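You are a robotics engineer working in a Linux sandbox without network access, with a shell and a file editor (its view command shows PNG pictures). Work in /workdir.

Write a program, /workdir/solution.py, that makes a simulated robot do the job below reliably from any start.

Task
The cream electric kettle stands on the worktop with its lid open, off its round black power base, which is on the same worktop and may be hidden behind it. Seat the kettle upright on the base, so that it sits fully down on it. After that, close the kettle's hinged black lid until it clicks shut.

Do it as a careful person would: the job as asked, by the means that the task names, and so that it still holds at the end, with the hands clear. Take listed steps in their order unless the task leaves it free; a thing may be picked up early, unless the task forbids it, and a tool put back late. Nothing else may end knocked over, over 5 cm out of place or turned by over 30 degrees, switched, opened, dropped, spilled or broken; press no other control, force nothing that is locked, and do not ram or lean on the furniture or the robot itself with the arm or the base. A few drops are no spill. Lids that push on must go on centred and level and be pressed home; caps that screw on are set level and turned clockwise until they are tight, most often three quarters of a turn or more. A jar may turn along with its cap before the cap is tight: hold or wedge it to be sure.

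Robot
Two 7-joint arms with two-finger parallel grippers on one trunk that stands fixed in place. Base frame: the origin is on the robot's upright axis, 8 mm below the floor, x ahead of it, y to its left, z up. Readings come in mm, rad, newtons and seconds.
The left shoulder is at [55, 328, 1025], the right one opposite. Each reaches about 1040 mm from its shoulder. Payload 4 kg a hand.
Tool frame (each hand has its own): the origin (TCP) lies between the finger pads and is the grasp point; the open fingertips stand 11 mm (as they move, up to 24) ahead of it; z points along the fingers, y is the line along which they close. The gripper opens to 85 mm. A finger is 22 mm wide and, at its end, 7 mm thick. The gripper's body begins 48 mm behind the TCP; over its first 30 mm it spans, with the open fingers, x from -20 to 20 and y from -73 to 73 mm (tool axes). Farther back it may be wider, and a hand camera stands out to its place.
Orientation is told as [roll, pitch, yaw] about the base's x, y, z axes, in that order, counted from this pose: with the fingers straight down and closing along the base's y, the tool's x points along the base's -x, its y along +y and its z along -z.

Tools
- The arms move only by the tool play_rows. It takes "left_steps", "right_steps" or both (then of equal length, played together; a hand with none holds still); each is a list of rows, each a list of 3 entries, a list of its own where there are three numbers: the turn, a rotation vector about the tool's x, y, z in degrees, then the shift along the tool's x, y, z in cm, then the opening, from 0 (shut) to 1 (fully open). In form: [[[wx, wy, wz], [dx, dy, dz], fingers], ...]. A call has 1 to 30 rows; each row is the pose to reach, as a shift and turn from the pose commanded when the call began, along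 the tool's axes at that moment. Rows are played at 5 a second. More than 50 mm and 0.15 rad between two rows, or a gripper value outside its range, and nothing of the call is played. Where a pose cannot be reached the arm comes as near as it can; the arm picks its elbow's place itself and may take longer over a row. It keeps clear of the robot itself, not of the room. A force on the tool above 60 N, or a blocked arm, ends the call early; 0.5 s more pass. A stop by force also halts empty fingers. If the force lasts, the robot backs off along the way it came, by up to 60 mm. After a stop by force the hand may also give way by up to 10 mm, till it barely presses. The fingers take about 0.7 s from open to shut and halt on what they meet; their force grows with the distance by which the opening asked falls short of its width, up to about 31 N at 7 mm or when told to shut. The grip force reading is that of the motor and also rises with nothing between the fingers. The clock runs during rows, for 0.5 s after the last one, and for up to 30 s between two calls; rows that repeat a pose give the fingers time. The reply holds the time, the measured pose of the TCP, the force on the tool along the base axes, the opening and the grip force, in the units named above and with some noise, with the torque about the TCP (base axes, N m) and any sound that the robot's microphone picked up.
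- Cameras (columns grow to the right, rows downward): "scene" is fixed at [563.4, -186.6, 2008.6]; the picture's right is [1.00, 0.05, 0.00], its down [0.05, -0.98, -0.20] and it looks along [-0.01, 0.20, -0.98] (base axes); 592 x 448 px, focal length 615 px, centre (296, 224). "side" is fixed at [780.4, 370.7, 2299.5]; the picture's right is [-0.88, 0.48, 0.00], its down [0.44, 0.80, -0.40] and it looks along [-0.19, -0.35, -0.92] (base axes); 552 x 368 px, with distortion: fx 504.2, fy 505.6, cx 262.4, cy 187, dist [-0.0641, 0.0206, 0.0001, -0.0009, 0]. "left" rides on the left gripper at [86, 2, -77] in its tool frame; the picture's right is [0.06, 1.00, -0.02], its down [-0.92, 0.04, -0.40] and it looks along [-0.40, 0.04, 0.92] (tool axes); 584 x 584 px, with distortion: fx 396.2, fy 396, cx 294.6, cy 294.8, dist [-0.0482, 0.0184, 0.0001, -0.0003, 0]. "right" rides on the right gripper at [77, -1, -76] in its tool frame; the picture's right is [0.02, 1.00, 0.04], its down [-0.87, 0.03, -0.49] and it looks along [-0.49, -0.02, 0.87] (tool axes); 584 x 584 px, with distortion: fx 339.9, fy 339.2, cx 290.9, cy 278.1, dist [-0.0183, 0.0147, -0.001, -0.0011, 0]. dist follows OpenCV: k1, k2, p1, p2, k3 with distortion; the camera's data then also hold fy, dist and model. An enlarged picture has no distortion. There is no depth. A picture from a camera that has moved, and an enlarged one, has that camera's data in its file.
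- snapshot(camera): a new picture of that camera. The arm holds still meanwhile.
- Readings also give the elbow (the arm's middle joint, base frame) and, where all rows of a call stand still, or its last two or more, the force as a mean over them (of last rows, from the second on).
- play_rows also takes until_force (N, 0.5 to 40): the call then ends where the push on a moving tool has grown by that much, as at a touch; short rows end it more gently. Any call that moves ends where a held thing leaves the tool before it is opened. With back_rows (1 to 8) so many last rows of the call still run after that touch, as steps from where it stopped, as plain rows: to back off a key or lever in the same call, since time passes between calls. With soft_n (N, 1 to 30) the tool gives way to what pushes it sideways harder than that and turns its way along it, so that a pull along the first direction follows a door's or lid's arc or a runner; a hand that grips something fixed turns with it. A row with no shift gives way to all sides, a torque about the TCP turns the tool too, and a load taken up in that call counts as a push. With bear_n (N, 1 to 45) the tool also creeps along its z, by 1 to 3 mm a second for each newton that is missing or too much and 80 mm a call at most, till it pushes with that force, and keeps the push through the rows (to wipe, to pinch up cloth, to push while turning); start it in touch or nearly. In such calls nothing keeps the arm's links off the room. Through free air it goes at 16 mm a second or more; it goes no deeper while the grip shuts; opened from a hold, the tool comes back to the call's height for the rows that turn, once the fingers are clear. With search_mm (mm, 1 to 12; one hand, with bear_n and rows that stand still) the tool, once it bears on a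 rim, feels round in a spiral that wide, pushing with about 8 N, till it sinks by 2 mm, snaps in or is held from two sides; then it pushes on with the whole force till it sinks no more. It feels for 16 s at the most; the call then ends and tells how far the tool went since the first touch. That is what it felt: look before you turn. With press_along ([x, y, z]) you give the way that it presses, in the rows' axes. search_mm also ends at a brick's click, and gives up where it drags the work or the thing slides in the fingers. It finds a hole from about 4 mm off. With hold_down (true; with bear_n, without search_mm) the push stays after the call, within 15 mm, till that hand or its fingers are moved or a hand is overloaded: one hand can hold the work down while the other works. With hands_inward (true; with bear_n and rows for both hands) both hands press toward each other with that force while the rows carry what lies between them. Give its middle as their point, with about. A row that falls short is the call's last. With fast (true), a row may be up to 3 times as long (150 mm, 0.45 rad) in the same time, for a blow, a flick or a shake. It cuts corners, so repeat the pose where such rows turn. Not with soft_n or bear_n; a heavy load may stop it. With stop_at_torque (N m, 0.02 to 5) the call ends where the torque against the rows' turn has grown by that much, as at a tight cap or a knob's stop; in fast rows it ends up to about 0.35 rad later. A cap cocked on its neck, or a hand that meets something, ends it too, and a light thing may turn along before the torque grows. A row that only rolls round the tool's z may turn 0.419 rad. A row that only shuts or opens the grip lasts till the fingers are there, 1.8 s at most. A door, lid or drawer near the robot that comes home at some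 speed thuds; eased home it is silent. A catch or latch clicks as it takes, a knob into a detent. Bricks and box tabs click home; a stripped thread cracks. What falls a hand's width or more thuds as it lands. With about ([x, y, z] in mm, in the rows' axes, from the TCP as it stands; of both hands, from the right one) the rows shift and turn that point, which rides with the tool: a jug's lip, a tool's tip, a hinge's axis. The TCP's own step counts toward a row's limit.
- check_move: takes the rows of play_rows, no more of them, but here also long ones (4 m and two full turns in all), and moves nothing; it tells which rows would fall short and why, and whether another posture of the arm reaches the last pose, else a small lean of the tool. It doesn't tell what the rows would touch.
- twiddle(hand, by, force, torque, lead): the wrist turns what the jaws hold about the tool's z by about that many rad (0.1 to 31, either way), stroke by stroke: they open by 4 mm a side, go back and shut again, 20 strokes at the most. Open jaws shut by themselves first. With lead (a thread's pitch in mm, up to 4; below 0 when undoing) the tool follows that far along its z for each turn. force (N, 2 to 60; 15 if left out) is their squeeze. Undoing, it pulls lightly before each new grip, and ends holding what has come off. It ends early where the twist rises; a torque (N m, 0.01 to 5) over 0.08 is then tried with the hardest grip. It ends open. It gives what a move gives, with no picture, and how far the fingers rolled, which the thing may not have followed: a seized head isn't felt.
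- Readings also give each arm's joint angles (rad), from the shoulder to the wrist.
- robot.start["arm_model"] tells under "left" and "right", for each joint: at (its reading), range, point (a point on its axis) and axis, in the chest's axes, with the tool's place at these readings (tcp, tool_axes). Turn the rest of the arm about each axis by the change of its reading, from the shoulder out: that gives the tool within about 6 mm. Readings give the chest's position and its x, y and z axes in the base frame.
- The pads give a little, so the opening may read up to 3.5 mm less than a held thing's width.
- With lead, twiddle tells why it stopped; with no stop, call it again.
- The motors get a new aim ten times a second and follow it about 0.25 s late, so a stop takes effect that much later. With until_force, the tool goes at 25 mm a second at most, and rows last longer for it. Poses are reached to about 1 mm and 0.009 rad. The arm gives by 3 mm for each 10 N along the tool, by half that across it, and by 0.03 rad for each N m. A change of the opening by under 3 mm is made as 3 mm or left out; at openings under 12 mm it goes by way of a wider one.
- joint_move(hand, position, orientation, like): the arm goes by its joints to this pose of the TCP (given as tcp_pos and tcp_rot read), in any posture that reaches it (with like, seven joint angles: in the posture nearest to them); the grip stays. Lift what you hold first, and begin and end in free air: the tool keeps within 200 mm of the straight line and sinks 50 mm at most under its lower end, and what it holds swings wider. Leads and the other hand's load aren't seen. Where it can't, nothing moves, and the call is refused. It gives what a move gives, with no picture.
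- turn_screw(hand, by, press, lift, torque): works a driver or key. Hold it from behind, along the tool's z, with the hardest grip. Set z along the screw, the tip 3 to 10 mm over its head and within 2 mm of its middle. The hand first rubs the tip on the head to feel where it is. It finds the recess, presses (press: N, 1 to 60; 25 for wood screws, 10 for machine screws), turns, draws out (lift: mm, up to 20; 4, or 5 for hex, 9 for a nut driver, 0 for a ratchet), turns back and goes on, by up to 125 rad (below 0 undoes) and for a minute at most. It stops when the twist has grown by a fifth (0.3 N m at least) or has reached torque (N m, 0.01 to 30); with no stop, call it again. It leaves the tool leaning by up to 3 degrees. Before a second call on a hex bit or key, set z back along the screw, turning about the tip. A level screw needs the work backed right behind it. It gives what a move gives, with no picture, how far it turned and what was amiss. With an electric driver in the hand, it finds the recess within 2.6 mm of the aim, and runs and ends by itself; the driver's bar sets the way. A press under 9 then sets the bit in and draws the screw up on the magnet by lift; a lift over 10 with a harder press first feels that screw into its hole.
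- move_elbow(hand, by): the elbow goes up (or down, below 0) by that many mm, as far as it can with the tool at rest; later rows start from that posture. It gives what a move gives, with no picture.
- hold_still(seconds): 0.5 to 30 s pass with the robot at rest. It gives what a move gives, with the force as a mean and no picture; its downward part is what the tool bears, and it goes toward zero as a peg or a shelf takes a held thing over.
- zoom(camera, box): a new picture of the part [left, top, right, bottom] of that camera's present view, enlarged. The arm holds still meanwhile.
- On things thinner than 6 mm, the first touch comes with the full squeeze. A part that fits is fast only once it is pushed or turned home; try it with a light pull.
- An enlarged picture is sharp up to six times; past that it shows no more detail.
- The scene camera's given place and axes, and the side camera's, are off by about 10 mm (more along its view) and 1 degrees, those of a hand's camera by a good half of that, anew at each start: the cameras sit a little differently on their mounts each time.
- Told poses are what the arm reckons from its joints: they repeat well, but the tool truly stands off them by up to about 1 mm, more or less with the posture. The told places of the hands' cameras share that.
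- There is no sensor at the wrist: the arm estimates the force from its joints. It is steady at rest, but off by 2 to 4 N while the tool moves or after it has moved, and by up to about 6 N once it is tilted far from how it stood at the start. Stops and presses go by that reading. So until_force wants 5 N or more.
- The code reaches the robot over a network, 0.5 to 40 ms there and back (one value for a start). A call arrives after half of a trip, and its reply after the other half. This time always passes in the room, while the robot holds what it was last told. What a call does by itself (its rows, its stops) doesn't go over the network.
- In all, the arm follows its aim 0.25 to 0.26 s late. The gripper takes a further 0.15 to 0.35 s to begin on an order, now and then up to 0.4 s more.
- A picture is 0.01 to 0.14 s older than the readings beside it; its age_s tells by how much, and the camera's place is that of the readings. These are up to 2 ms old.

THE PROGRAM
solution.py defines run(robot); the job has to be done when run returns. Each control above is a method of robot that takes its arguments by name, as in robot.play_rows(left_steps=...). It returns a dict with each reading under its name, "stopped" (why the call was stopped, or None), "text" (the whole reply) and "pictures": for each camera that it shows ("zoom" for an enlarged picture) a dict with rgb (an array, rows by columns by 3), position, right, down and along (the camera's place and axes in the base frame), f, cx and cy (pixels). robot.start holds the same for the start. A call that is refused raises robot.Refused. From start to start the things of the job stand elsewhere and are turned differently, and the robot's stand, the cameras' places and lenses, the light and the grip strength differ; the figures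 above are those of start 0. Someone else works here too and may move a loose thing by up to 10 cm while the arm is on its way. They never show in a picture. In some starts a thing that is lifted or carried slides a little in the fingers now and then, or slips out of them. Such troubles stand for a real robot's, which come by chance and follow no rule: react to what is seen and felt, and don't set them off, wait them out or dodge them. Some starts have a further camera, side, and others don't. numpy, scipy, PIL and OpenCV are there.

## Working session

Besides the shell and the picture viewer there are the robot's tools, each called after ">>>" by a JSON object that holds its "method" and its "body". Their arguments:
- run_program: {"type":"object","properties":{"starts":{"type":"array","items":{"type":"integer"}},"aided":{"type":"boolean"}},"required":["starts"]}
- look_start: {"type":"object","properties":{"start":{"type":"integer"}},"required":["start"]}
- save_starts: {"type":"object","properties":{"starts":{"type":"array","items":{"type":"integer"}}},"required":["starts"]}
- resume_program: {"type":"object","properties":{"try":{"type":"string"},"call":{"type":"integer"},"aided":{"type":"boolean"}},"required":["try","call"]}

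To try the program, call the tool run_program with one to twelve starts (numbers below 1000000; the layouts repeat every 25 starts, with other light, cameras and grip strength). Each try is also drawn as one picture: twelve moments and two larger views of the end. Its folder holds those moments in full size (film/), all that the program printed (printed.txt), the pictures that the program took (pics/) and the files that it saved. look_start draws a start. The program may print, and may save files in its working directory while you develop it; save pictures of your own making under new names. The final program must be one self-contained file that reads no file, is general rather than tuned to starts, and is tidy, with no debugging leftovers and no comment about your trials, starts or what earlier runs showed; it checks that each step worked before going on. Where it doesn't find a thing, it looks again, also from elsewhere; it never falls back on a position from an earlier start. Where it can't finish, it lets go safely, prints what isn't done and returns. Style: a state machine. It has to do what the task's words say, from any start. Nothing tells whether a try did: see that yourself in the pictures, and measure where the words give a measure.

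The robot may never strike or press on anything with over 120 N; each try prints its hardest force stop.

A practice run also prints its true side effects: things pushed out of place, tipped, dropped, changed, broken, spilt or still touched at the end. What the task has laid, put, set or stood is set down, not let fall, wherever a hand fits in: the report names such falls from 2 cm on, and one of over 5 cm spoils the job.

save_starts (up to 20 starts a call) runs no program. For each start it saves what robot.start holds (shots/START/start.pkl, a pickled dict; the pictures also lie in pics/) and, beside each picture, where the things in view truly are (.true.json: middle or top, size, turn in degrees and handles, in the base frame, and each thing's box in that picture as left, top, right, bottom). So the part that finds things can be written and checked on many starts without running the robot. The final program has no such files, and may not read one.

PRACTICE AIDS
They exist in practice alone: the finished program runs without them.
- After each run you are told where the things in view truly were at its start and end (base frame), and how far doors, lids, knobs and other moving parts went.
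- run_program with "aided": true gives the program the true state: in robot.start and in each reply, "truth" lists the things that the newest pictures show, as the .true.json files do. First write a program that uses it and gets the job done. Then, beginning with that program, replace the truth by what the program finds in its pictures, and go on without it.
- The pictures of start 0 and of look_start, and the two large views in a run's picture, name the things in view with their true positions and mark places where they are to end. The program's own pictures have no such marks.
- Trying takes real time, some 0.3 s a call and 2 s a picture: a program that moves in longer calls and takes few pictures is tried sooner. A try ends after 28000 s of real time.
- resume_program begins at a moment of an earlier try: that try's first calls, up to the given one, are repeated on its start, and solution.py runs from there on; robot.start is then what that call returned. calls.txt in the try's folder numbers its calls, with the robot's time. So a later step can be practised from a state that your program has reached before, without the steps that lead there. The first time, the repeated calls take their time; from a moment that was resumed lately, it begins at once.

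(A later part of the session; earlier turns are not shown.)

```bash
cd /workdir && cat src/d_sight.py
```

```text
# ------------------------------------------------------------------- sight

USUAL_WORKTOP = 908.0  # 90 cm over the floor; the pictures give the true height
SEARCH_SPACE = [(430, 1090), (-300, 300), (0, 290)]
SEARCH_TILES = [(x, y) for x in (600, 900) for y in (-150, 150)]
TILE = 300.0
BEARINGS = 12
REACHES = (4, 4, 3, 3, 3), (12, 8, 5, 4, 3, 3)  # how far edges are sought in each round of two fits
STRONG_EDGE, WEAK_EDGE = 0.16, 0.035  # steps in light at dark pieces and at pale ones
STEPS = np.linspace(0, 2 * STRONG_EDGE, 256)
# How much a step of each size speaks for or against a pale outline, and a dark one.
VOTES = np.array([0.5 * (np.minimum(STEPS / (2 * WEAK_EDGE), 1) - 0.6), STEPS / STEPS[-1] - 0.35])
LEAST_POINTS, LEAST_SHARES = 20, np.array([0.45, 0.55, 0.4])  # of an outline that must meet an edge

# A chord of the seat: the bearing and distance of its middle from the base's, and how plainly it shows.
Cord = namedtuple("Cord", "bearing distance plainness")
Fit = namedtuple("Fit", "layout learnt doubt borne_out score")
# Points on an outline: the corners that each lies between, its share of the way, its piece,
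# the picture's direction from dark to light, and whether a dark piece lies on one side.
Outline = namedtuple("Outline", "ends share piece normal dark")


def chosen(outline, keep):
    return Outline(*[column[keep] for column in outline])


def spots(outline, corners):
    first, second = corners[outline.ends.T]
    return first + outline.share[:, None] * (second - first)


def nudge(change):
    """The pose that a shift and a rotation vector make."""
    pose = np.eye(4)
    pose[:3, :3], pose[:3, 3] = Rotation.from_rotvec(np.radians(change[3:])).as_matrix(), change[:3]
    return pose


def camera_pose(picture):
    pose = frame(picture["position"])
    axes = np.column_stack([picture["right"], picture["down"], picture["along"]])
    pose[:3, :3] = Rotation.from_matrix(axes).as_matrix()
    return pose


class View:
    """One enlarged picture, and what it says about outlines."""

    def __init__(self, camera, picture, error, robot_balls, middle):
        self.camera, self.told = camera, camera_pose(picture)
        self.pose = self.told @ nudge(error)
        self.focal, self.centre = picture["f"], np.array([picture["cx"], picture["cy"]]) - 0.5
        self.scale = self.focal / np.linalg.norm(middle - self.pose[:3, 3])
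        grey = cv2.GaussianBlur(np.mean(picture["rgb"], axis=2, dtype=np.float32), (0, 0), 0.8)
        self.light = np.sqrt((grey + 4) / np.float32(np.percentile(grey, 85) + 4))
        self.size = np.array(grey.shape[::-1])
        self.clear = self.past(robot_balls)
        self.edges = self.edge_maps()

    def project(self, points):
        local = (points - self.pose[:3, 3]) @ self.pose[:3, :3]
        depth = np.maximum(local[..., 2], 1.0)
        return self.centre + self.focal * local[..., :2] / depth[..., None], depth

    def rays(self, pixels):
        return np.insert((pixels - self.centre) / self.focal, 2, 1.0, axis=-1) @ self.pose[:3, :3].T

    def cells(self, pixels):
        """Rows and columns of pixels; those outside the picture go to its rim."""
        whole = np.clip(np.rint(pixels), 0, self.size - 1).astype(int)
        return whole[..., 1], whole[..., 0]

    def past(self, balls):
        """A mask of the pixels that look past all these balls, less the picture's rim."""
        grid = np.stack(np.meshgrid(*[np.arange(1.5, n, 4) for n in self.size]), axis=-1)
        toward, radius = balls[:, :3] - self.pose[:3, 3], balls[:, 3] + 3
        grazing = np.sum(toward ** 2, axis=1) - radius ** 2
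        hidden = np.any(unit(self.rays(grid)) @ toward[grazing > 0].T > np.sqrt(grazing[grazing > 0]), axis=-1)
        clear = cv2.resize(np.uint8(~hidden), tuple(self.size.tolist()), interpolation=cv2.INTER_NEAREST)
        return np.pad(clear[4:-4, 4:-4], 4)

    def edge_maps(self):
        """For each bearing and pixel, the greatest step in light near it, as an index of STEPS."""
        light = cv2.GaussianBlur(self.light, (0, 0), 1.0)
        slopes = [cv2.Sobel(light, cv2.CV_32F, *order, scale=0.5) for order in ((1, 0), (0, 1))]
        step, bearing = cv2.cartToPolar(*slopes)
        step = cv2.convertScaleAbs(step, alpha=1 / STEPS[1])
        width = 2 * int(np.clip(round(4 * self.scale), 1, 8)) + 1
        disc = cv2.getStructuringElement(cv2.MORPH_ELLIPSE, (width, width))
        return np.array([cv2.blur(cv2.dilate(step * (np.cos(bearing - turn) > 0.92), disc), (3, 3))
                         for turn in np.arange(BEARINGS, dtype=np.float32) * 2 * np.pi / BEARINGS])

    def streaks(self):
        """A mask of the pixels on or beside something as thin as a cord."""
        grey = np.uint8(np.minimum(250 * self.light, 255))
        fine, coarse = cv2.GaussianBlur(grey, (0, 0), 0.8 * self.scale), cv2.medianBlur(grey, int(12 * self.scale) | 1)
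        return cv2.dilate(cv2.absdiff(fine, coarse), np.ones((int(4 * self.scale) + 1,) * 2)) > 5

    def outline(self, shapes, layout, owners, spacing):
        """Points where these things should show an edge, as far as they do not hide each other."""
        corners = shapes.placed(layout)
        pixels, depth = self.project(corners)
        ends, shares = [np.empty((0, 2), int)], [np.empty(0)]
        for piece in np.flatnonzero(np.isin(shapes.owner, owners) & (shapes.shade != VAGUE)):
            own = np.flatnonzero(shapes.piece == piece)
            if depth[own].min() > 20:
                hull = own[cv2.convexHull(np.float32(pixels[own]), returnPoints=False).ravel()]
                sides = np.column_stack([hull, np.roll(hull, -1)])
                lengths = np.linalg.norm(pixels[sides[:, 1]] - pixels[hull], axis=1) * depth[hull] / self.focal
                run = np.append(0, np.cumsum(lengths))
                marks = np.interp(np.arange(spacing / 2, run[-1] - 0.01, spacing), run, np.arange(len(run)))
                ends.append(sides[marks.astype(int)])
                shares.append(marks % 1)
        ends = np.vstack(ends)
        outward = unit(pixels[ends[:, 1]] - pixels[ends[:, 0]])[:, ::-1] * (1, -1)
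        line = Outline(ends, np.concatenate(shares), shapes.piece[ends[:, 0]], outward, None)
        at, far = self.project(spots(line, corners))
        beside = self.rays(at + outward * (1.5 * self.focal / far)[:, None])
        piece, hit = shapes.first_hit(layout, owners, self.pose[:3, 3], beside)
        inner, outer = shapes.shade[line.piece], np.where(np.isfinite(hit), shapes.shade[piece], PALE)
        line = line._replace(normal=outward * outer[:, None], dark=inner != outer)
        return chosen(line, (hit > far - 2) & (outer != VAGUE) & (np.maximum(inner, outer) == PALE))

    def support(self, line, points):
        """How well the picture bears out an outline, for each set of places of its points."""
        bearing = np.rint(np.arctan2(line.normal[:, 1], line.normal[:, 0]) / (2 * np.pi) * BEARINGS).astype(int)
        rows, columns = self.cells(self.project(points)[0])
        either_way = bearing, np.where(line.dark, bearing, bearing + BEARINGS // 2)
        step = np.maximum(*[self.edges[way % BEARINGS, rows, columns] for way in either_way])
        return np.sum(VOTES[line.dark.astype(int), step] * self.clear[rows, columns], axis=-1)

    def nearest_edges(self, line, points, reach):
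        """The pixel of the edge within reach of each point, and whether there is one."""
        at, far = self.project(points)
        across = line.normal * (self.focal / far)[:, None]
        marks = np.arange(-reach - 2, reach + 2.1, 0.5)
        light = 0
        for aside in (-1.2, 0, 1.2):
            path = (at + aside * across[:, ::-1] * (1, -1))[:, None] + marks[:, None] * across[:, None]
            light = light + map_coordinates(self.light, [path[..., 1], path[..., 0]], order=1, mode="nearest") / 3
        step = gaussian_filter1d(light, 1.2, axis=1, order=1, mode="nearest") * 7
        step = np.where(line.dark[:, None], step / STRONG_EDGE, np.abs(step) / WEAK_EDGE)
        before, here, after = step[:, 3:-5], step[:, 4:-4], step[:, 5:-3]
        peaks = (here >= before) & (here > after) & (here > 0.5)
        worth = peaks * np.minimum(here, 3.0) * (1 - 0.6 * (marks[4:-4] / reach) ** 2)
        best = np.arange(len(at)), worth.argmax(axis=1)
        fine = (after - before)[best] / np.maximum(2 * (2 * here - before - after)[best], 1e-6)
        found = peaks[best]
        return at + (found * (marks[4:-4][best[1]] + 0.5 * fine))[:, None] * across, found


class Sight:
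    """Keeps track of kettle, lid and base, and learns each camera's error as it goes."""

    def __init__(self, robot, arms):
        self.robot, self.arms, self.shapes = robot, arms, Shapes()
        self.cameras = dict(robot.start["pictures"])
        self.mounts = {arm.side: (arm, np.linalg.inv(arm.pose) @ camera_pose(self.cameras[arm.side]))
                       for arm in arms}
        spread = [[3.5] * 3 + [0.4] * 3 if camera in self.mounts else [8, 8, 14] + [0.8] * 3
                  for camera in self.cameras]
        drift = [[0.5] * 3 + [0.05] * 3 if camera in self.mounts else [0.1] * 3 + [0.01] * 3
                 for camera in self.cameras]
        # What is learnt: the worktop's height, then six numbers for each camera.
        self.learnt = np.append(USUAL_WORKTOP, np.zeros(6 * len(self.cameras)))
        self.doubt = np.diag(np.append(25.0, spread) ** 2)
        self.drift = np.diag(np.append(0.1, drift) ** 2)
        self.layout = self.first = self.last_views = self.cord = None

    def error(self, learnt, camera):
        return learnt[1:].reshape(-1, 6)[list(self.cameras).index(camera)]

    def correct(self, views, learnt):
        for view in views:
            view.pose = view.told @ nudge(self.error(learnt, view.camera))

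    def views(self, region):
        """An enlarged picture of these points from each camera that faces them."""
        balls, views = np.vstack([arm.balls() for arm in self.arms]), []
        for camera, picture in self.cameras.items():
            arm, mount = self.mounts.get(camera, (None, None))
            local = apply(np.linalg.inv(arm.pose @ mount if arm else camera_pose(picture)), region)
            pixels = picture["f"] * local[:, :2] / np.maximum(local[:, 2:], 1.0) + (picture["cx"], picture["cy"])
            low, high = np.clip([pixels.min(axis=0) - 12, pixels.max(axis=0) + 12], 0, picture["rgb"].shape[1::-1])
            if np.all(high - low > 30) and local[:, 2].max() > 0:
                shot = self.robot.zoom(camera=camera, box=[int(edge) for edge in (*low, *high)])
                views.append(View(camera, shot["pictures"]["zoom"], self.error(self.learnt, camera),
                                  balls, region.mean(axis=0)))
        return views

    def sweep(self, views, guesses, owners):
        """Slide each guess over its tile; give the best, its shift, and each view's own further shift."""
        marks = np.arange(-TILE / 2 - 18, TILE / 2 + 19, 8)
        shifts = np.stack(np.meshgrid(marks, marks, 0.0), axis=-1)
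        slack = 3 if self.layout is None else 1
        best = (-np.inf,)
        for guess in guesses:
            corners, sheets = self.shapes.placed(guess), []
            for view in views:
                line = view.outline(self.shapes, guess, owners, 14.0)
                sheets.append(view.support(line, spots(line, corners) + shifts))
            total = sum(maximum_filter(sheet, 2 * slack + 1) + 0.1 * sheet for sheet in sheets)
            if total.max() > best[0]:
                best = total.max(), guess, shifts.reshape(-1, 3)[total.argmax()], sheets
        _, guess, shift, sheets = best
        further = shifts.reshape(-1, 3) - shift
        near = np.abs(further).max(axis=1) <= 8 * slack + 1
        return guess, shift, [further[near][sheet.ravel()[near].argmax()] for sheet in sheets]

    def search(self, views, expected, lid):
        """A rough layout from no knowledge but that the things are in front of the robot."""
        height = self.learnt[0]
        guesses = [Layout(np.zeros(3), frame((x, y, height), yaw), lid)
                   for x, y in SEARCH_TILES for yaw in range(0, 360, 12)]
        layout, shift, kettle_shifts = self.sweep(views, guesses + [expected] * bool(expected), (KETTLE, LID))
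        layout = layout._replace(kettle=shifted(layout.kettle, shift))
        guesses = [layout._replace(base=np.array([x, y, height])) for x, y in SEARCH_TILES]
        layout, shift, base_shifts = self.sweep(views, guesses, (BASE,))
        return layout._replace(base=layout.base + shift), np.stack([base_shifts, kettle_shifts, kettle_shifts], 1)

    def jiggle(self, views, guess):
        """Shift and tilt the kettle to where the pictures bear it out best."""
        choices = np.array(list(itertools.product((0, -1, 1), repeat=6))) * np.repeat([1, 0.5], 3)
        for stride in (10, 7, 7, 4, 4, 2):
            middle = guess.kettle @ frame((30, 0, 140))
            moves = middle @ np.array([nudge(stride * choice) for choice in choices]) @ np.linalg.inv(middle)
            corners, total = self.shapes.placed(guess), 0
            for view in views:
                line = view.outline(self.shapes, guess, (KETTLE, LID), 10.0)
                points = spots(line, corners) @ moves[:, :3, :3].transpose(0, 2, 1) + moves[:, None, :3, 3]
                total = total + view.support(line, points)
            guess = guess._replace(kettle=moves[np.argmax(total)] @ guess.kettle)
        return guess

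    def lid_support(self, views, layout):
        corners, total, count = self.shapes.placed(layout), 0, 1
        for view in views:
            line = view.outline(self.shapes, layout, (KETTLE, LID), 6.0)
            line = chosen(line, self.shapes.owner[line.piece] == LID)
            total, count = total + view.support(line, spots(line, corners)), count + len(line.piece)
        return total / count

    def match(self, view, layout, reach, shifts=np.zeros((3, 3))):
        """The outline points that a view shows, the edge found for each, and whether one was."""
        line = view.outline(self.shapes, layout, (BASE, KETTLE, LID), 4.0)
        points = spots(line, self.shapes.placed(layout)) + shifts[self.shapes.owner[line.piece]]
        shown = view.clear[view.cells(view.project(points)[0])] > 0
        line = chosen(line, shown)
        return (line, *view.nearest_edges(line, points[shown], reach))

    def misses(self, views, matches, layout):
        """How far each outline point lies from its edge."""
        corners, misses = self.shapes.placed(layout), []
        for view, (line, edge, _) in zip(views, matches):
            at, far = view.project(spots(line, corners))
            misses.append(np.sum((at - edge) * line.normal, axis=1) * far / view.focal)
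        return np.concatenate(misses)

    def fit(self, views, guess, standing, shifts, reaches):
        """Fit the things, the worktop's height and the cameras' errors to the edges."""
        def unpack(state):
            self.correct(views, state[9:])
            kettle = guess.kettle @ nudge(state[2:8])
            if standing:
                kettle = frame((*kettle[:2, 3], state[9]), angles(kettle)[0])
            return Layout(np.append(guess.base[:2] + state[:2], state[9]), kettle, guess.lid + state[8])

        state = prior = np.append(np.zeros(9), self.learnt)
        firmness = np.linalg.inv(block_diag(np.diag([20.0 ** 2] * 8 + [4.0 ** 2]), self.doubt + self.drift))
        shifts = np.zeros((len(views), 3, 3)) if shifts is None else shifts
        for reach in reaches:
            layout = unpack(state)
            matches = [self.match(view, layout, reach, shift) for view, shift in zip(views, shifts)]
            shifts = np.zeros_like(shifts)
            trust = np.concatenate([found * np.where(line.dark, 0.4, 0.05) for line, _, found in matches])
            miss = self.misses(views, matches, layout)
            slopes = np.array([(self.misses(views, matches, unpack(state + change)) - miss) / 0.01
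                               for change in 0.01 * np.eye(len(state))])
            weight = trust
            for _ in range(6):
                normal = (slopes * weight) @ slopes.T + firmness
                change = np.linalg.solve(normal, firmness @ (prior - state) - (slopes * weight) @ miss)
                weight = trust / (1 + ((miss + change @ slopes) / (0.25 * reach)) ** 2)
            state = state + change
        layout = unpack(state)
        close = (trust > 0) & (np.abs(self.misses(views, matches, layout)) < 1.5)
        owner = np.concatenate([np.where(line.dark, self.shapes.owner[line.piece], -1) for line, _, _ in matches])
        counts = np.array([(close[owner == thing].sum(), np.sum(owner == thing)) for thing in (BASE, KETTLE, LID)])
        borne_out = counts[:, 0] >= np.maximum(LEAST_POINTS, LEAST_SHARES * counts[:, 1])
        return Fit(layout, state[9:], np.linalg.inv(normal)[9:, 9:], borne_out, np.sum(counts @ (1, -0.5)))

    def settle(self, views, guess, standing, shifts=None):
        """Refine a guess, and keep it if the pictures bear out every thing."""
        def best_fit(lid):
            fits = [self.fit(views, guess._replace(lid=lid), standing, shifts, reaches) for reaches in REACHES]
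            return max(fits, key=lambda fit: fit.score)

        # The dark mouth looks much like a lid that is down, so the upright lid is tried first.
        fit = best_fit(LID_OPEN)
        if not fit.borne_out[LID]:
            fit = best_fit(max(np.arange(LID_RESTING, LID_OPEN + 6, 6),
                               key=lambda angle: self.lid_support(views, fit.layout._replace(lid=angle))))
        if fit.borne_out.all():
            self.layout, self.learnt, self.doubt = fit[:3]
            self.first, self.last_views = self.first or fit.layout, views
        return fit.borne_out.all()

    def look(self, expected, standing):
        """Find the things where they are expected or else anywhere; tell whether they were found."""
        if expected:
            corners = self.shapes.placed(expected._replace(lid=LID_OPEN))
            views = self.views(np.vstack([corners + shift for shift in 25 * np.vstack([np.eye(3), -np.eye(3)])]))
            if views and self.settle(views, self.jiggle(views, expected), standing):
                return True
        views = self.views(np.array(list(itertools.product(*SEARCH_SPACE))) + self.learnt[0] * UP)
        for lid in (LID_OPEN, LID_RESTING) if views else ():
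            guess, shifts = self.search(views, expected, lid)
            if self.layout:
                guess, shifts = self.jiggle(views, guess), None
            if self.settle(views, guess, standing, shifts):
                return True
            self.correct(views, self.learnt)
        return False

    def likeliest_cord(self, views):
        """The line across the seat on which these views agree best that a cord lies there."""
        self.correct(views, self.learnt)
        base, bearings, distances = self.layout.base, np.arange(0, 360, 4), np.arange(0, 67, 3)
        chords = np.stack(np.meshgrid(distances, np.arange(-64, 65, 8), np.arange(22, 47, 5), indexing="ij"), -1)
        points = np.array([apply(frame(base, bearing), chords) for bearing in bearings])
        shown, streaked = 1.0, 0.0
        for view in views:
            eye, cells = view.pose[:3, 3], view.cells(view.project(points)[0])
            behind = eye + (points - eye) * (base[2] + SEAT_HEIGHT - eye[2]) / (points - eye)[..., 2:]
            clear = (view.clear & view.past(kettle_balls(self.layout)))[cells]
            clear = clear * (np.linalg.norm((behind - base)[..., :2], axis=-1) < 70)
            shown, streaked = shown + clear, streaked + clear * view.streaks()[cells]
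        inside = np.linalg.norm(chords[:, :, 0, :2], axis=-1) < 70
        plainness = np.sum((streaked / shown).max(axis=-1) * inside, axis=-1) / (inside.sum(axis=-1) + 6)
        turn, out = np.unravel_index(plainness.argmax(), plainness.shape)
        return Cord(bearings[turn], distances[out], plainness.max())
```

```bash
cd /workdir && cat src/f_job.py
```

```text
# --------------------------------------------------------------- the states

BAR_WIDTHS = (17.0, 37.0)
PLAIN_CORD, FAINT_CORD = 0.35, 0.2
CORD_STEP, MOST_DRAG = 15.0, 22.0
MOST_SETBACKS, MOST_STATES = 7, 150


class Job:
    """Each state is a method that acts, checks the result and returns the next state."""

    def __init__(self, robot):
        self.arms = [Arm(robot, side) for side in ("left", "right")]
        self.sight = Sight(robot, self.arms)
        self.planner = Planner(self.arms, self.sight)
        self.move = None       # the move for which a hand is at the handle
        self.grip = None       # that hand's pose in the kettle's frame, while it holds it
        self.legs = self.misfits = 0
        self.dragged = 0.0     # how the base has slid while its cord was pushed
        self.untouched = True  # till it is gripped, the kettle stands level on the worktop
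        self.pressed = self.clicked = False

    # What the states share.

    @property
    def layout(self):
        return self.sight.layout

    @property
    def seated(self):
        if self.layout is None:
            return False
        off = self.layout.kettle[:3, 3] - self.layout.base - SEAT_HEIGHT * UP
        return np.hypot(*off[:2]) < 7.5 and abs(off[2]) < 3.0 and lean(self.layout.kettle) < 1.8

    @property
    def shut(self):
        return self.pressed and self.layout.lid < (8.0 if self.clicked else LID_RESTING / 2)

    @property
    def stuck(self):
        return np.linalg.norm(self.dragged) > MOST_DRAG

    @property
    def hooked(self):
        return np.linalg.norm(apply(self.layout.kettle, TOP_BAR) - self.move.arm.aim[:3, 3]) < 45

    def look(self, kettle=None):
        """Look at the things; where they are not found, look again from elsewhere with an idle hand."""
        expected = self.layout if kettle is None else self.layout._replace(kettle=kettle)
        idle = [arm for arm in self.arms if apart(arm.aim, lookout(arm))[0] < 140]
        for number in (3, 1, None):
            if self.sight.look(expected, self.untouched):
                return
            for arm in idle if number else ():
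                self.travel(arm, lookout(arm, number))
        raise Setback("kettle or base was not found")

    def travel(self, arm, goal):
        if steps(arm.aim, goal, 3, 2) > 1:
            for pose, joints in self.planner.route(arm, goal):
                arm.hop(pose, joints)

    def unmoved(self, before):
        """Look, and tell whether the kettle is still where it was."""
        self.look()
        return steps(before, self.layout.kettle, 12, 6) == 1

    def close_in(self, arm, goal):
        """Take a hand near the kettle, watching it; tell whether it stayed in place."""
        kettle = self.layout.kettle
        for other in self.arms:
            if other is not arm:
                self.travel(other, lookout(other))
        for pose, joints in self.planner.route(arm, goal):
            arm.hop(pose, joints)
            if apart(pose, goal)[0] < 200 and not self.unmoved(kettle):
                return False
        return True

    def bring(self, kettle, pace, **options):
        """Move the held kettle to this pose, then see how it lies in the hand."""
        arm = self.move.arm
        done = arm.glide(kettle @ self.grip, pace, np.linalg.inv(self.grip), **options)
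        self.look(arm.pose @ np.linalg.inv(self.grip))
        self.grip, loose = np.linalg.inv(self.layout.kettle) @ arm.aim, arm.width < BAR_WIDTHS[0]
        if loose and not (self.hooked and lean(self.layout.kettle) > 3):
            self.grip = None
            raise Setback("the kettle slipped out of the hand")
        if loose or steps(self.grip, self.move.grip, 24, 26) > 1:
            raise Setback("the kettle slid too far in the hand")
        return done

    def let_go(self):
        """Open the hand and draw it out of the handle; tell whether the kettle was seen to stay behind."""
        arm, kettle = self.move.arm, self.layout.kettle
        if arm.opening < LOOSE_OPENING:
            arm.grip(LOOSE_OPENING)
        if self.grip is not None:
            kettle = arm.aim @ np.linalg.inv(self.grip)
            arm.glide(entry(kettle, self.move), 8)
            arm.grip(HOOK_OPENING)
        unladen = arm.load
        arm.glide(backed(arm.aim, STANDOFF), 10, until_force=14)
        seen = self.sight.look(self.layout._replace(kettle=kettle), self.untouched)
        if self.hooked if seen else arm.load > unladen + 4.5:
            arm.grip(0)
            self.grip = self.move.grip
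            raise Setback("the hand caught in the handle")
        self.move = self.grip = None
        arm.swing(0)
        return seen

    def set_down(self):
        """Stand the held kettle on the worktop, clear of the base."""
        arm, base, about = self.move.arm, self.layout.base, np.linalg.inv(self.grip)
        rest = upright(arm.aim @ about, base[2])
        if np.linalg.norm(rest[:3, 3] - base) < BASE_BERTH:
            rest[:2, 3] = base[:2] + BASE_BERTH * unit(self.sight.first.kettle[:2, 3] - base[:2])
            height = base[2] + (CARRY_LIFT if self.move.cord is None else CORD_LIFT)
            for kettle in (arm.aim @ about, rest):
                arm.glide(upright(kettle, height) @ self.grip, 10, about)
        arm.glide(shifted(rest, -UP) @ self.grip, 4, about, until_force=20)

    def withdraw(self):
        """Leave the kettle standing and take both hands clear."""
        if self.grip is not None:
            self.set_down()
        if self.move:
            self.let_go()
        for arm in self.arms:
            try:
                self.travel(arm, lookout(arm))
            except Setback:
                self.rear_up(arm)

    def rear_up(self, arm):
        """From any posture: raise the whole arm, then turn its wrist to face the worktop."""
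        raised = arm.joints
        raised[1] = min(raised[1], 0.0)
        for goal in (raised, arm.posture(lookout(arm))):
            count = int(np.ceil(np.abs(goal - arm.joints).max() / 1.1 - 0.05))
            for joints in np.linspace(arm.joints, goal, count + 1)[1:]:
                arm.hop(arm.forward(joints)[0], joints)

    # The states.

    def unfold(self):
        """Turn each wrist over, out at the side, so that the hand faces the worktop."""
        for arm in self.arms:
            if arm.aim[0, 3] > 380:
                arm.follow([shifted(arm.aim, (x, 0, 0)) for x in np.linspace(0, 370 - arm.aim[0, 3], 10)])
            arm.grip(HOOK_OPENING)
            self.rear_up(arm)
        return self.survey

    def survey(self):
        """Look from three pairs of places, which also shows how the cameras sit."""
        seen = []
        for number in (0, 1, 2, 3, 0, 1):
            for arm in self.arms:
                self.travel(arm, lookout(arm, number))
            if self.sight.look(self.layout, self.untouched):
                seen.append(self.sight.last_views)
            if len(seen) == 3:
                cord = self.sight.likeliest_cord(sum(seen, []))
                self.sight.cord = cord if cord.plainness > (FAINT_CORD if self.misfits else PLAIN_CORD) else None
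                return self.decide
        raise Setback("kettle or base was not found")

    def decide(self):
        """Choose the next step from what was last seen."""
        if not self.seated:
            return self.give_up if self.stuck else self.approach
        if self.layout.lid > 45:
            return self.tip_lid
        return self.finish if self.shut else self.press_lid

    def approach(self):
        """Choose a move, and take its hand to just before the handle."""
        move = self.planner.next_move()
        move.arm.grip(HOOK_OPENING)
        if not self.close_in(move.arm, backed(entry(self.layout.kettle, move), STANDOFF)):
            return self.decide
        self.move = move
        return self.grasp

    def grasp(self):
        """Put a finger through the handle and shut the jaws on its top bar."""
        arm = self.move.arm
        for gap in (45, 0):
            kettle = self.layout.kettle
            if not arm.glide(backed(entry(kettle, self.move), gap), until_force=12):
                raise Setback("the hand met something on its way into the handle")
            if not self.unmoved(kettle):
                return self.release
        self.untouched = False
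        arm.grip(LOOSE_OPENING)
        cocked = self.layout.kettle @ self.move.grip
        if arm.posture(cocked) is not None:
            arm.glide(cocked, 8)
        arm.grip(0)
        if not BAR_WIDTHS[0] < arm.width < BAR_WIDTHS[1]:
            raise Setback("the fingers missed the handle")
        self.grip, self.legs = np.linalg.inv(self.layout.kettle) @ arm.aim, 0
        return self.lift

    def lift(self):
        """Level the kettle just above where it stood, where it cannot tilt far while the grip beds in."""
        arm, height = self.move.arm, self.layout.kettle[2, 3] + droop(self.layout.kettle) + FIRST_LIFT
        for _ in range(9):
            level = upright(self.layout.kettle, height)
            if arm.posture(level @ self.grip) is None:
                # The wrist is at its stop; veering about the foot's front edge frees it.
                level = level @ frame(TOE, 10 * arm.sign) @ frame(-TOE)
            self.bring(level, 4)
            if lean(self.layout.kettle) < 1.8:
                return self.carry
        raise Setback("the grip does not hold the kettle level")

    def carry(self):
        """One leg of the way: level and high enough first, then on toward the goal."""
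        base, kettle, _ = self.layout
        if self.move.onto_base:
            self.follow_base()
        height = base[2] + (CARRY_LIFT if self.move.onto_base or np.hypot(*(kettle[:2, 3] - base[:2])) < 190
                            else TURN_LIFT)
        here, hover = upright(kettle, height), upright(arrival(self.move), height)
        self.legs += 1
        tolerance = 2.0 + 0.2 * self.legs if self.move.onto_base else 12.0
        if steps(kettle, hover, tolerance, tolerance) == 1:
            return self.clear_cord if self.move.cord else self.lower
        if self.legs > 14:
            raise Setback("the kettle could not be brought over its place")
        if height - kettle[2, 3] + droop(kettle) > (7 if self.move.onto_base else TURN_LIFT):
            self.bring(here, 6)
            return self.carry
        if steps(here, hover, RUN_IN + 20, 10) > 1:
            hover = upright(gate(self.move), height)
        elif self.move.onto_base:
            self.move.arm.swing(self.move.swing)
        if not self.bring(between(here, hover, 1 / steps(here, hover, 120, 60)), 12):
            raise Setback("the arm was stopped while it carried the kettle")
        return self.carry

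    def follow_base(self):
        """Keep the move's goal on the base; plan the landing anew if that has been moved."""
        move, seat = self.move, self.layout.base + SEAT_HEIGHT * UP
        if np.linalg.norm(seat - move.goal[:3, 3]) > 10:
            move = self.planner.best(self.layout.kettle, self.planner.landings(move._replace(worth=40.0)))
            if move is None:
                raise Setback("the base was moved out of this grip's reach")
        self.move = move._replace(goal=frame(seat, angles(move.goal)[0]))

    def clear_cord(self):
        """Dip the foot's edge into the seat beside the cord, and ease the cord out over the rim with it."""
        start, bearing = self.layout.kettle, self.move.cord.bearing
        yaw, place = angles(self.move.goal)[0], start[:2, 3]
        for _ in range(12):
            before = self.layout.base
            dipped = frame((*place, before[2] + RIM_HEIGHT + 2.0), bearing, 3.5) @ frame(yaw=yaw - bearing)
            self.bring(dipped, 3, until_force=16)
            base, kettle, _ = self.layout
            if np.linalg.norm(base - before) > 2 * CORD_STEP:
                raise Setback("the base was moved")
            off, self.dragged = base[:2] - kettle[:2, 3], self.dragged + base - before
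            if np.hypot(*off) < 5.0:
                self.move = self.move._replace(goal=frame(base + SEAT_HEIGHT * UP, yaw))
                return self.lower
            if self.stuck:
                break
            place = kettle[:2, 3] + min(np.hypot(*off), CORD_STEP) * unit(off)
        self.bring(start, 4)
        raise Setback("the cord lies across the seat and does not give way")

    def lower(self):
        """Set the kettle down; on the base it must sink fully into the seat."""
        self.bring(shifted(self.move.goal, -1.5 * UP), 4, until_force=20)
        off = self.layout.kettle[:3, 3] - self.layout.base - SEAT_HEIGHT * UP
        if not self.move.onto_base or (np.hypot(*off[:2]) < 6.0 and off[2] < 3.0):
            return self.release
        self.misfits += 1
        if self.misfits % 2 == 0:
            raise Setback("the kettle does not sit down on its base")
        return self.carry

    def release(self):
        return self.decide if self.let_go() else self.recover

    def tip_lid(self):
        """Push the upright lid from behind with the shut fingers, so that it swings down."""
        kettle = self.layout.kettle
        arm, (start, end) = self.planner.stroke(
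            [[kettle @ frame((x, 0, 245), 180 + offset, pitch) @ frame((-15, 0, 0)) for x in (135, 25)]
             for offset in range(-90, 91, 15) for pitch in (10, 25)])
        arm.grip(0)
        if self.close_in(arm, start):
            arm.glide(end, 6, until_force=10)
            arm.glide(shifted(between(start, arm.aim, 0.8), 35 * UP))
            self.look()
            if self.layout.lid > 45:
                raise Setback("the lid did not swing down")
        return self.decide

    def press_lid(self):
        """Bear down on the knob with the side of the shut fingers, harder each time, till it clicks."""
        def over(lid, height, yaw, pitch):
            knob = apply(frames(self.layout._replace(lid=lid))[LID], (KNOB_MIDDLE, 0, KNOB_PROFILE[-1][1]))
            return frame(knob + height * UP, yaw, pitch) @ frame((-8, 0, 11))

        arm, (start, end) = self.planner.stroke(
            [[over(self.layout.lid, 35, yaw, pitch), over(0, -4, yaw, pitch)]
             for yaw in range(-90, 46, 15) for pitch in (5, 15, 25)])
        arm.grip(0)
        if self.close_in(arm, start) and self.layout.lid < 45:
            arm.glide(end, 4, until_force=12)
            for force in (10, 16, 24, 33, 44):
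                if arm.clicked:
                    break
                down = TOOL_AXES @ arm.aim[:3, :3].T @ -UP
                arm.follow([arm.aim] * 12, bear_n=force, press_along=down.tolist())
            self.pressed, self.clicked = True, arm.clicked
            arm.glide(start)
            self.look()
            if not self.shut:
                raise Setback("the lid did not click shut")
        return self.decide

    def finish(self):
        """Take the hands clear, and see that the job still holds."""
        self.withdraw()
        self.look()
        return None if self.seated and self.shut else self.decide

    def recover(self):
        self.withdraw()
        return self.survey

    def give_up(self):
        self.withdraw()


def run(robot):
    """Run the states; after a setback, withdraw and look again, and after too many, give up."""
    job = Job(robot)
    state, setbacks = job.unfold, 0
    for count in itertools.count():
        if state is None or setbacks > MOST_SETBACKS + 2:
            break
        if setbacks >= MOST_SETBACKS or count >= MOST_STATES:
            state = job.give_up
        try:
            state = state()
        except (Setback, robot.Refused) as trouble:
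            print("Setback in %s: %s" % (state.__name__, trouble))
            state, setbacks = job.recover, setbacks + 1
    print("The kettle is seated on its base." if job.seated else "Not done: the kettle is not seated on its base.")
    print("The lid is shut." if job.shut else "Not done: the lid has not clicked shut.")
```

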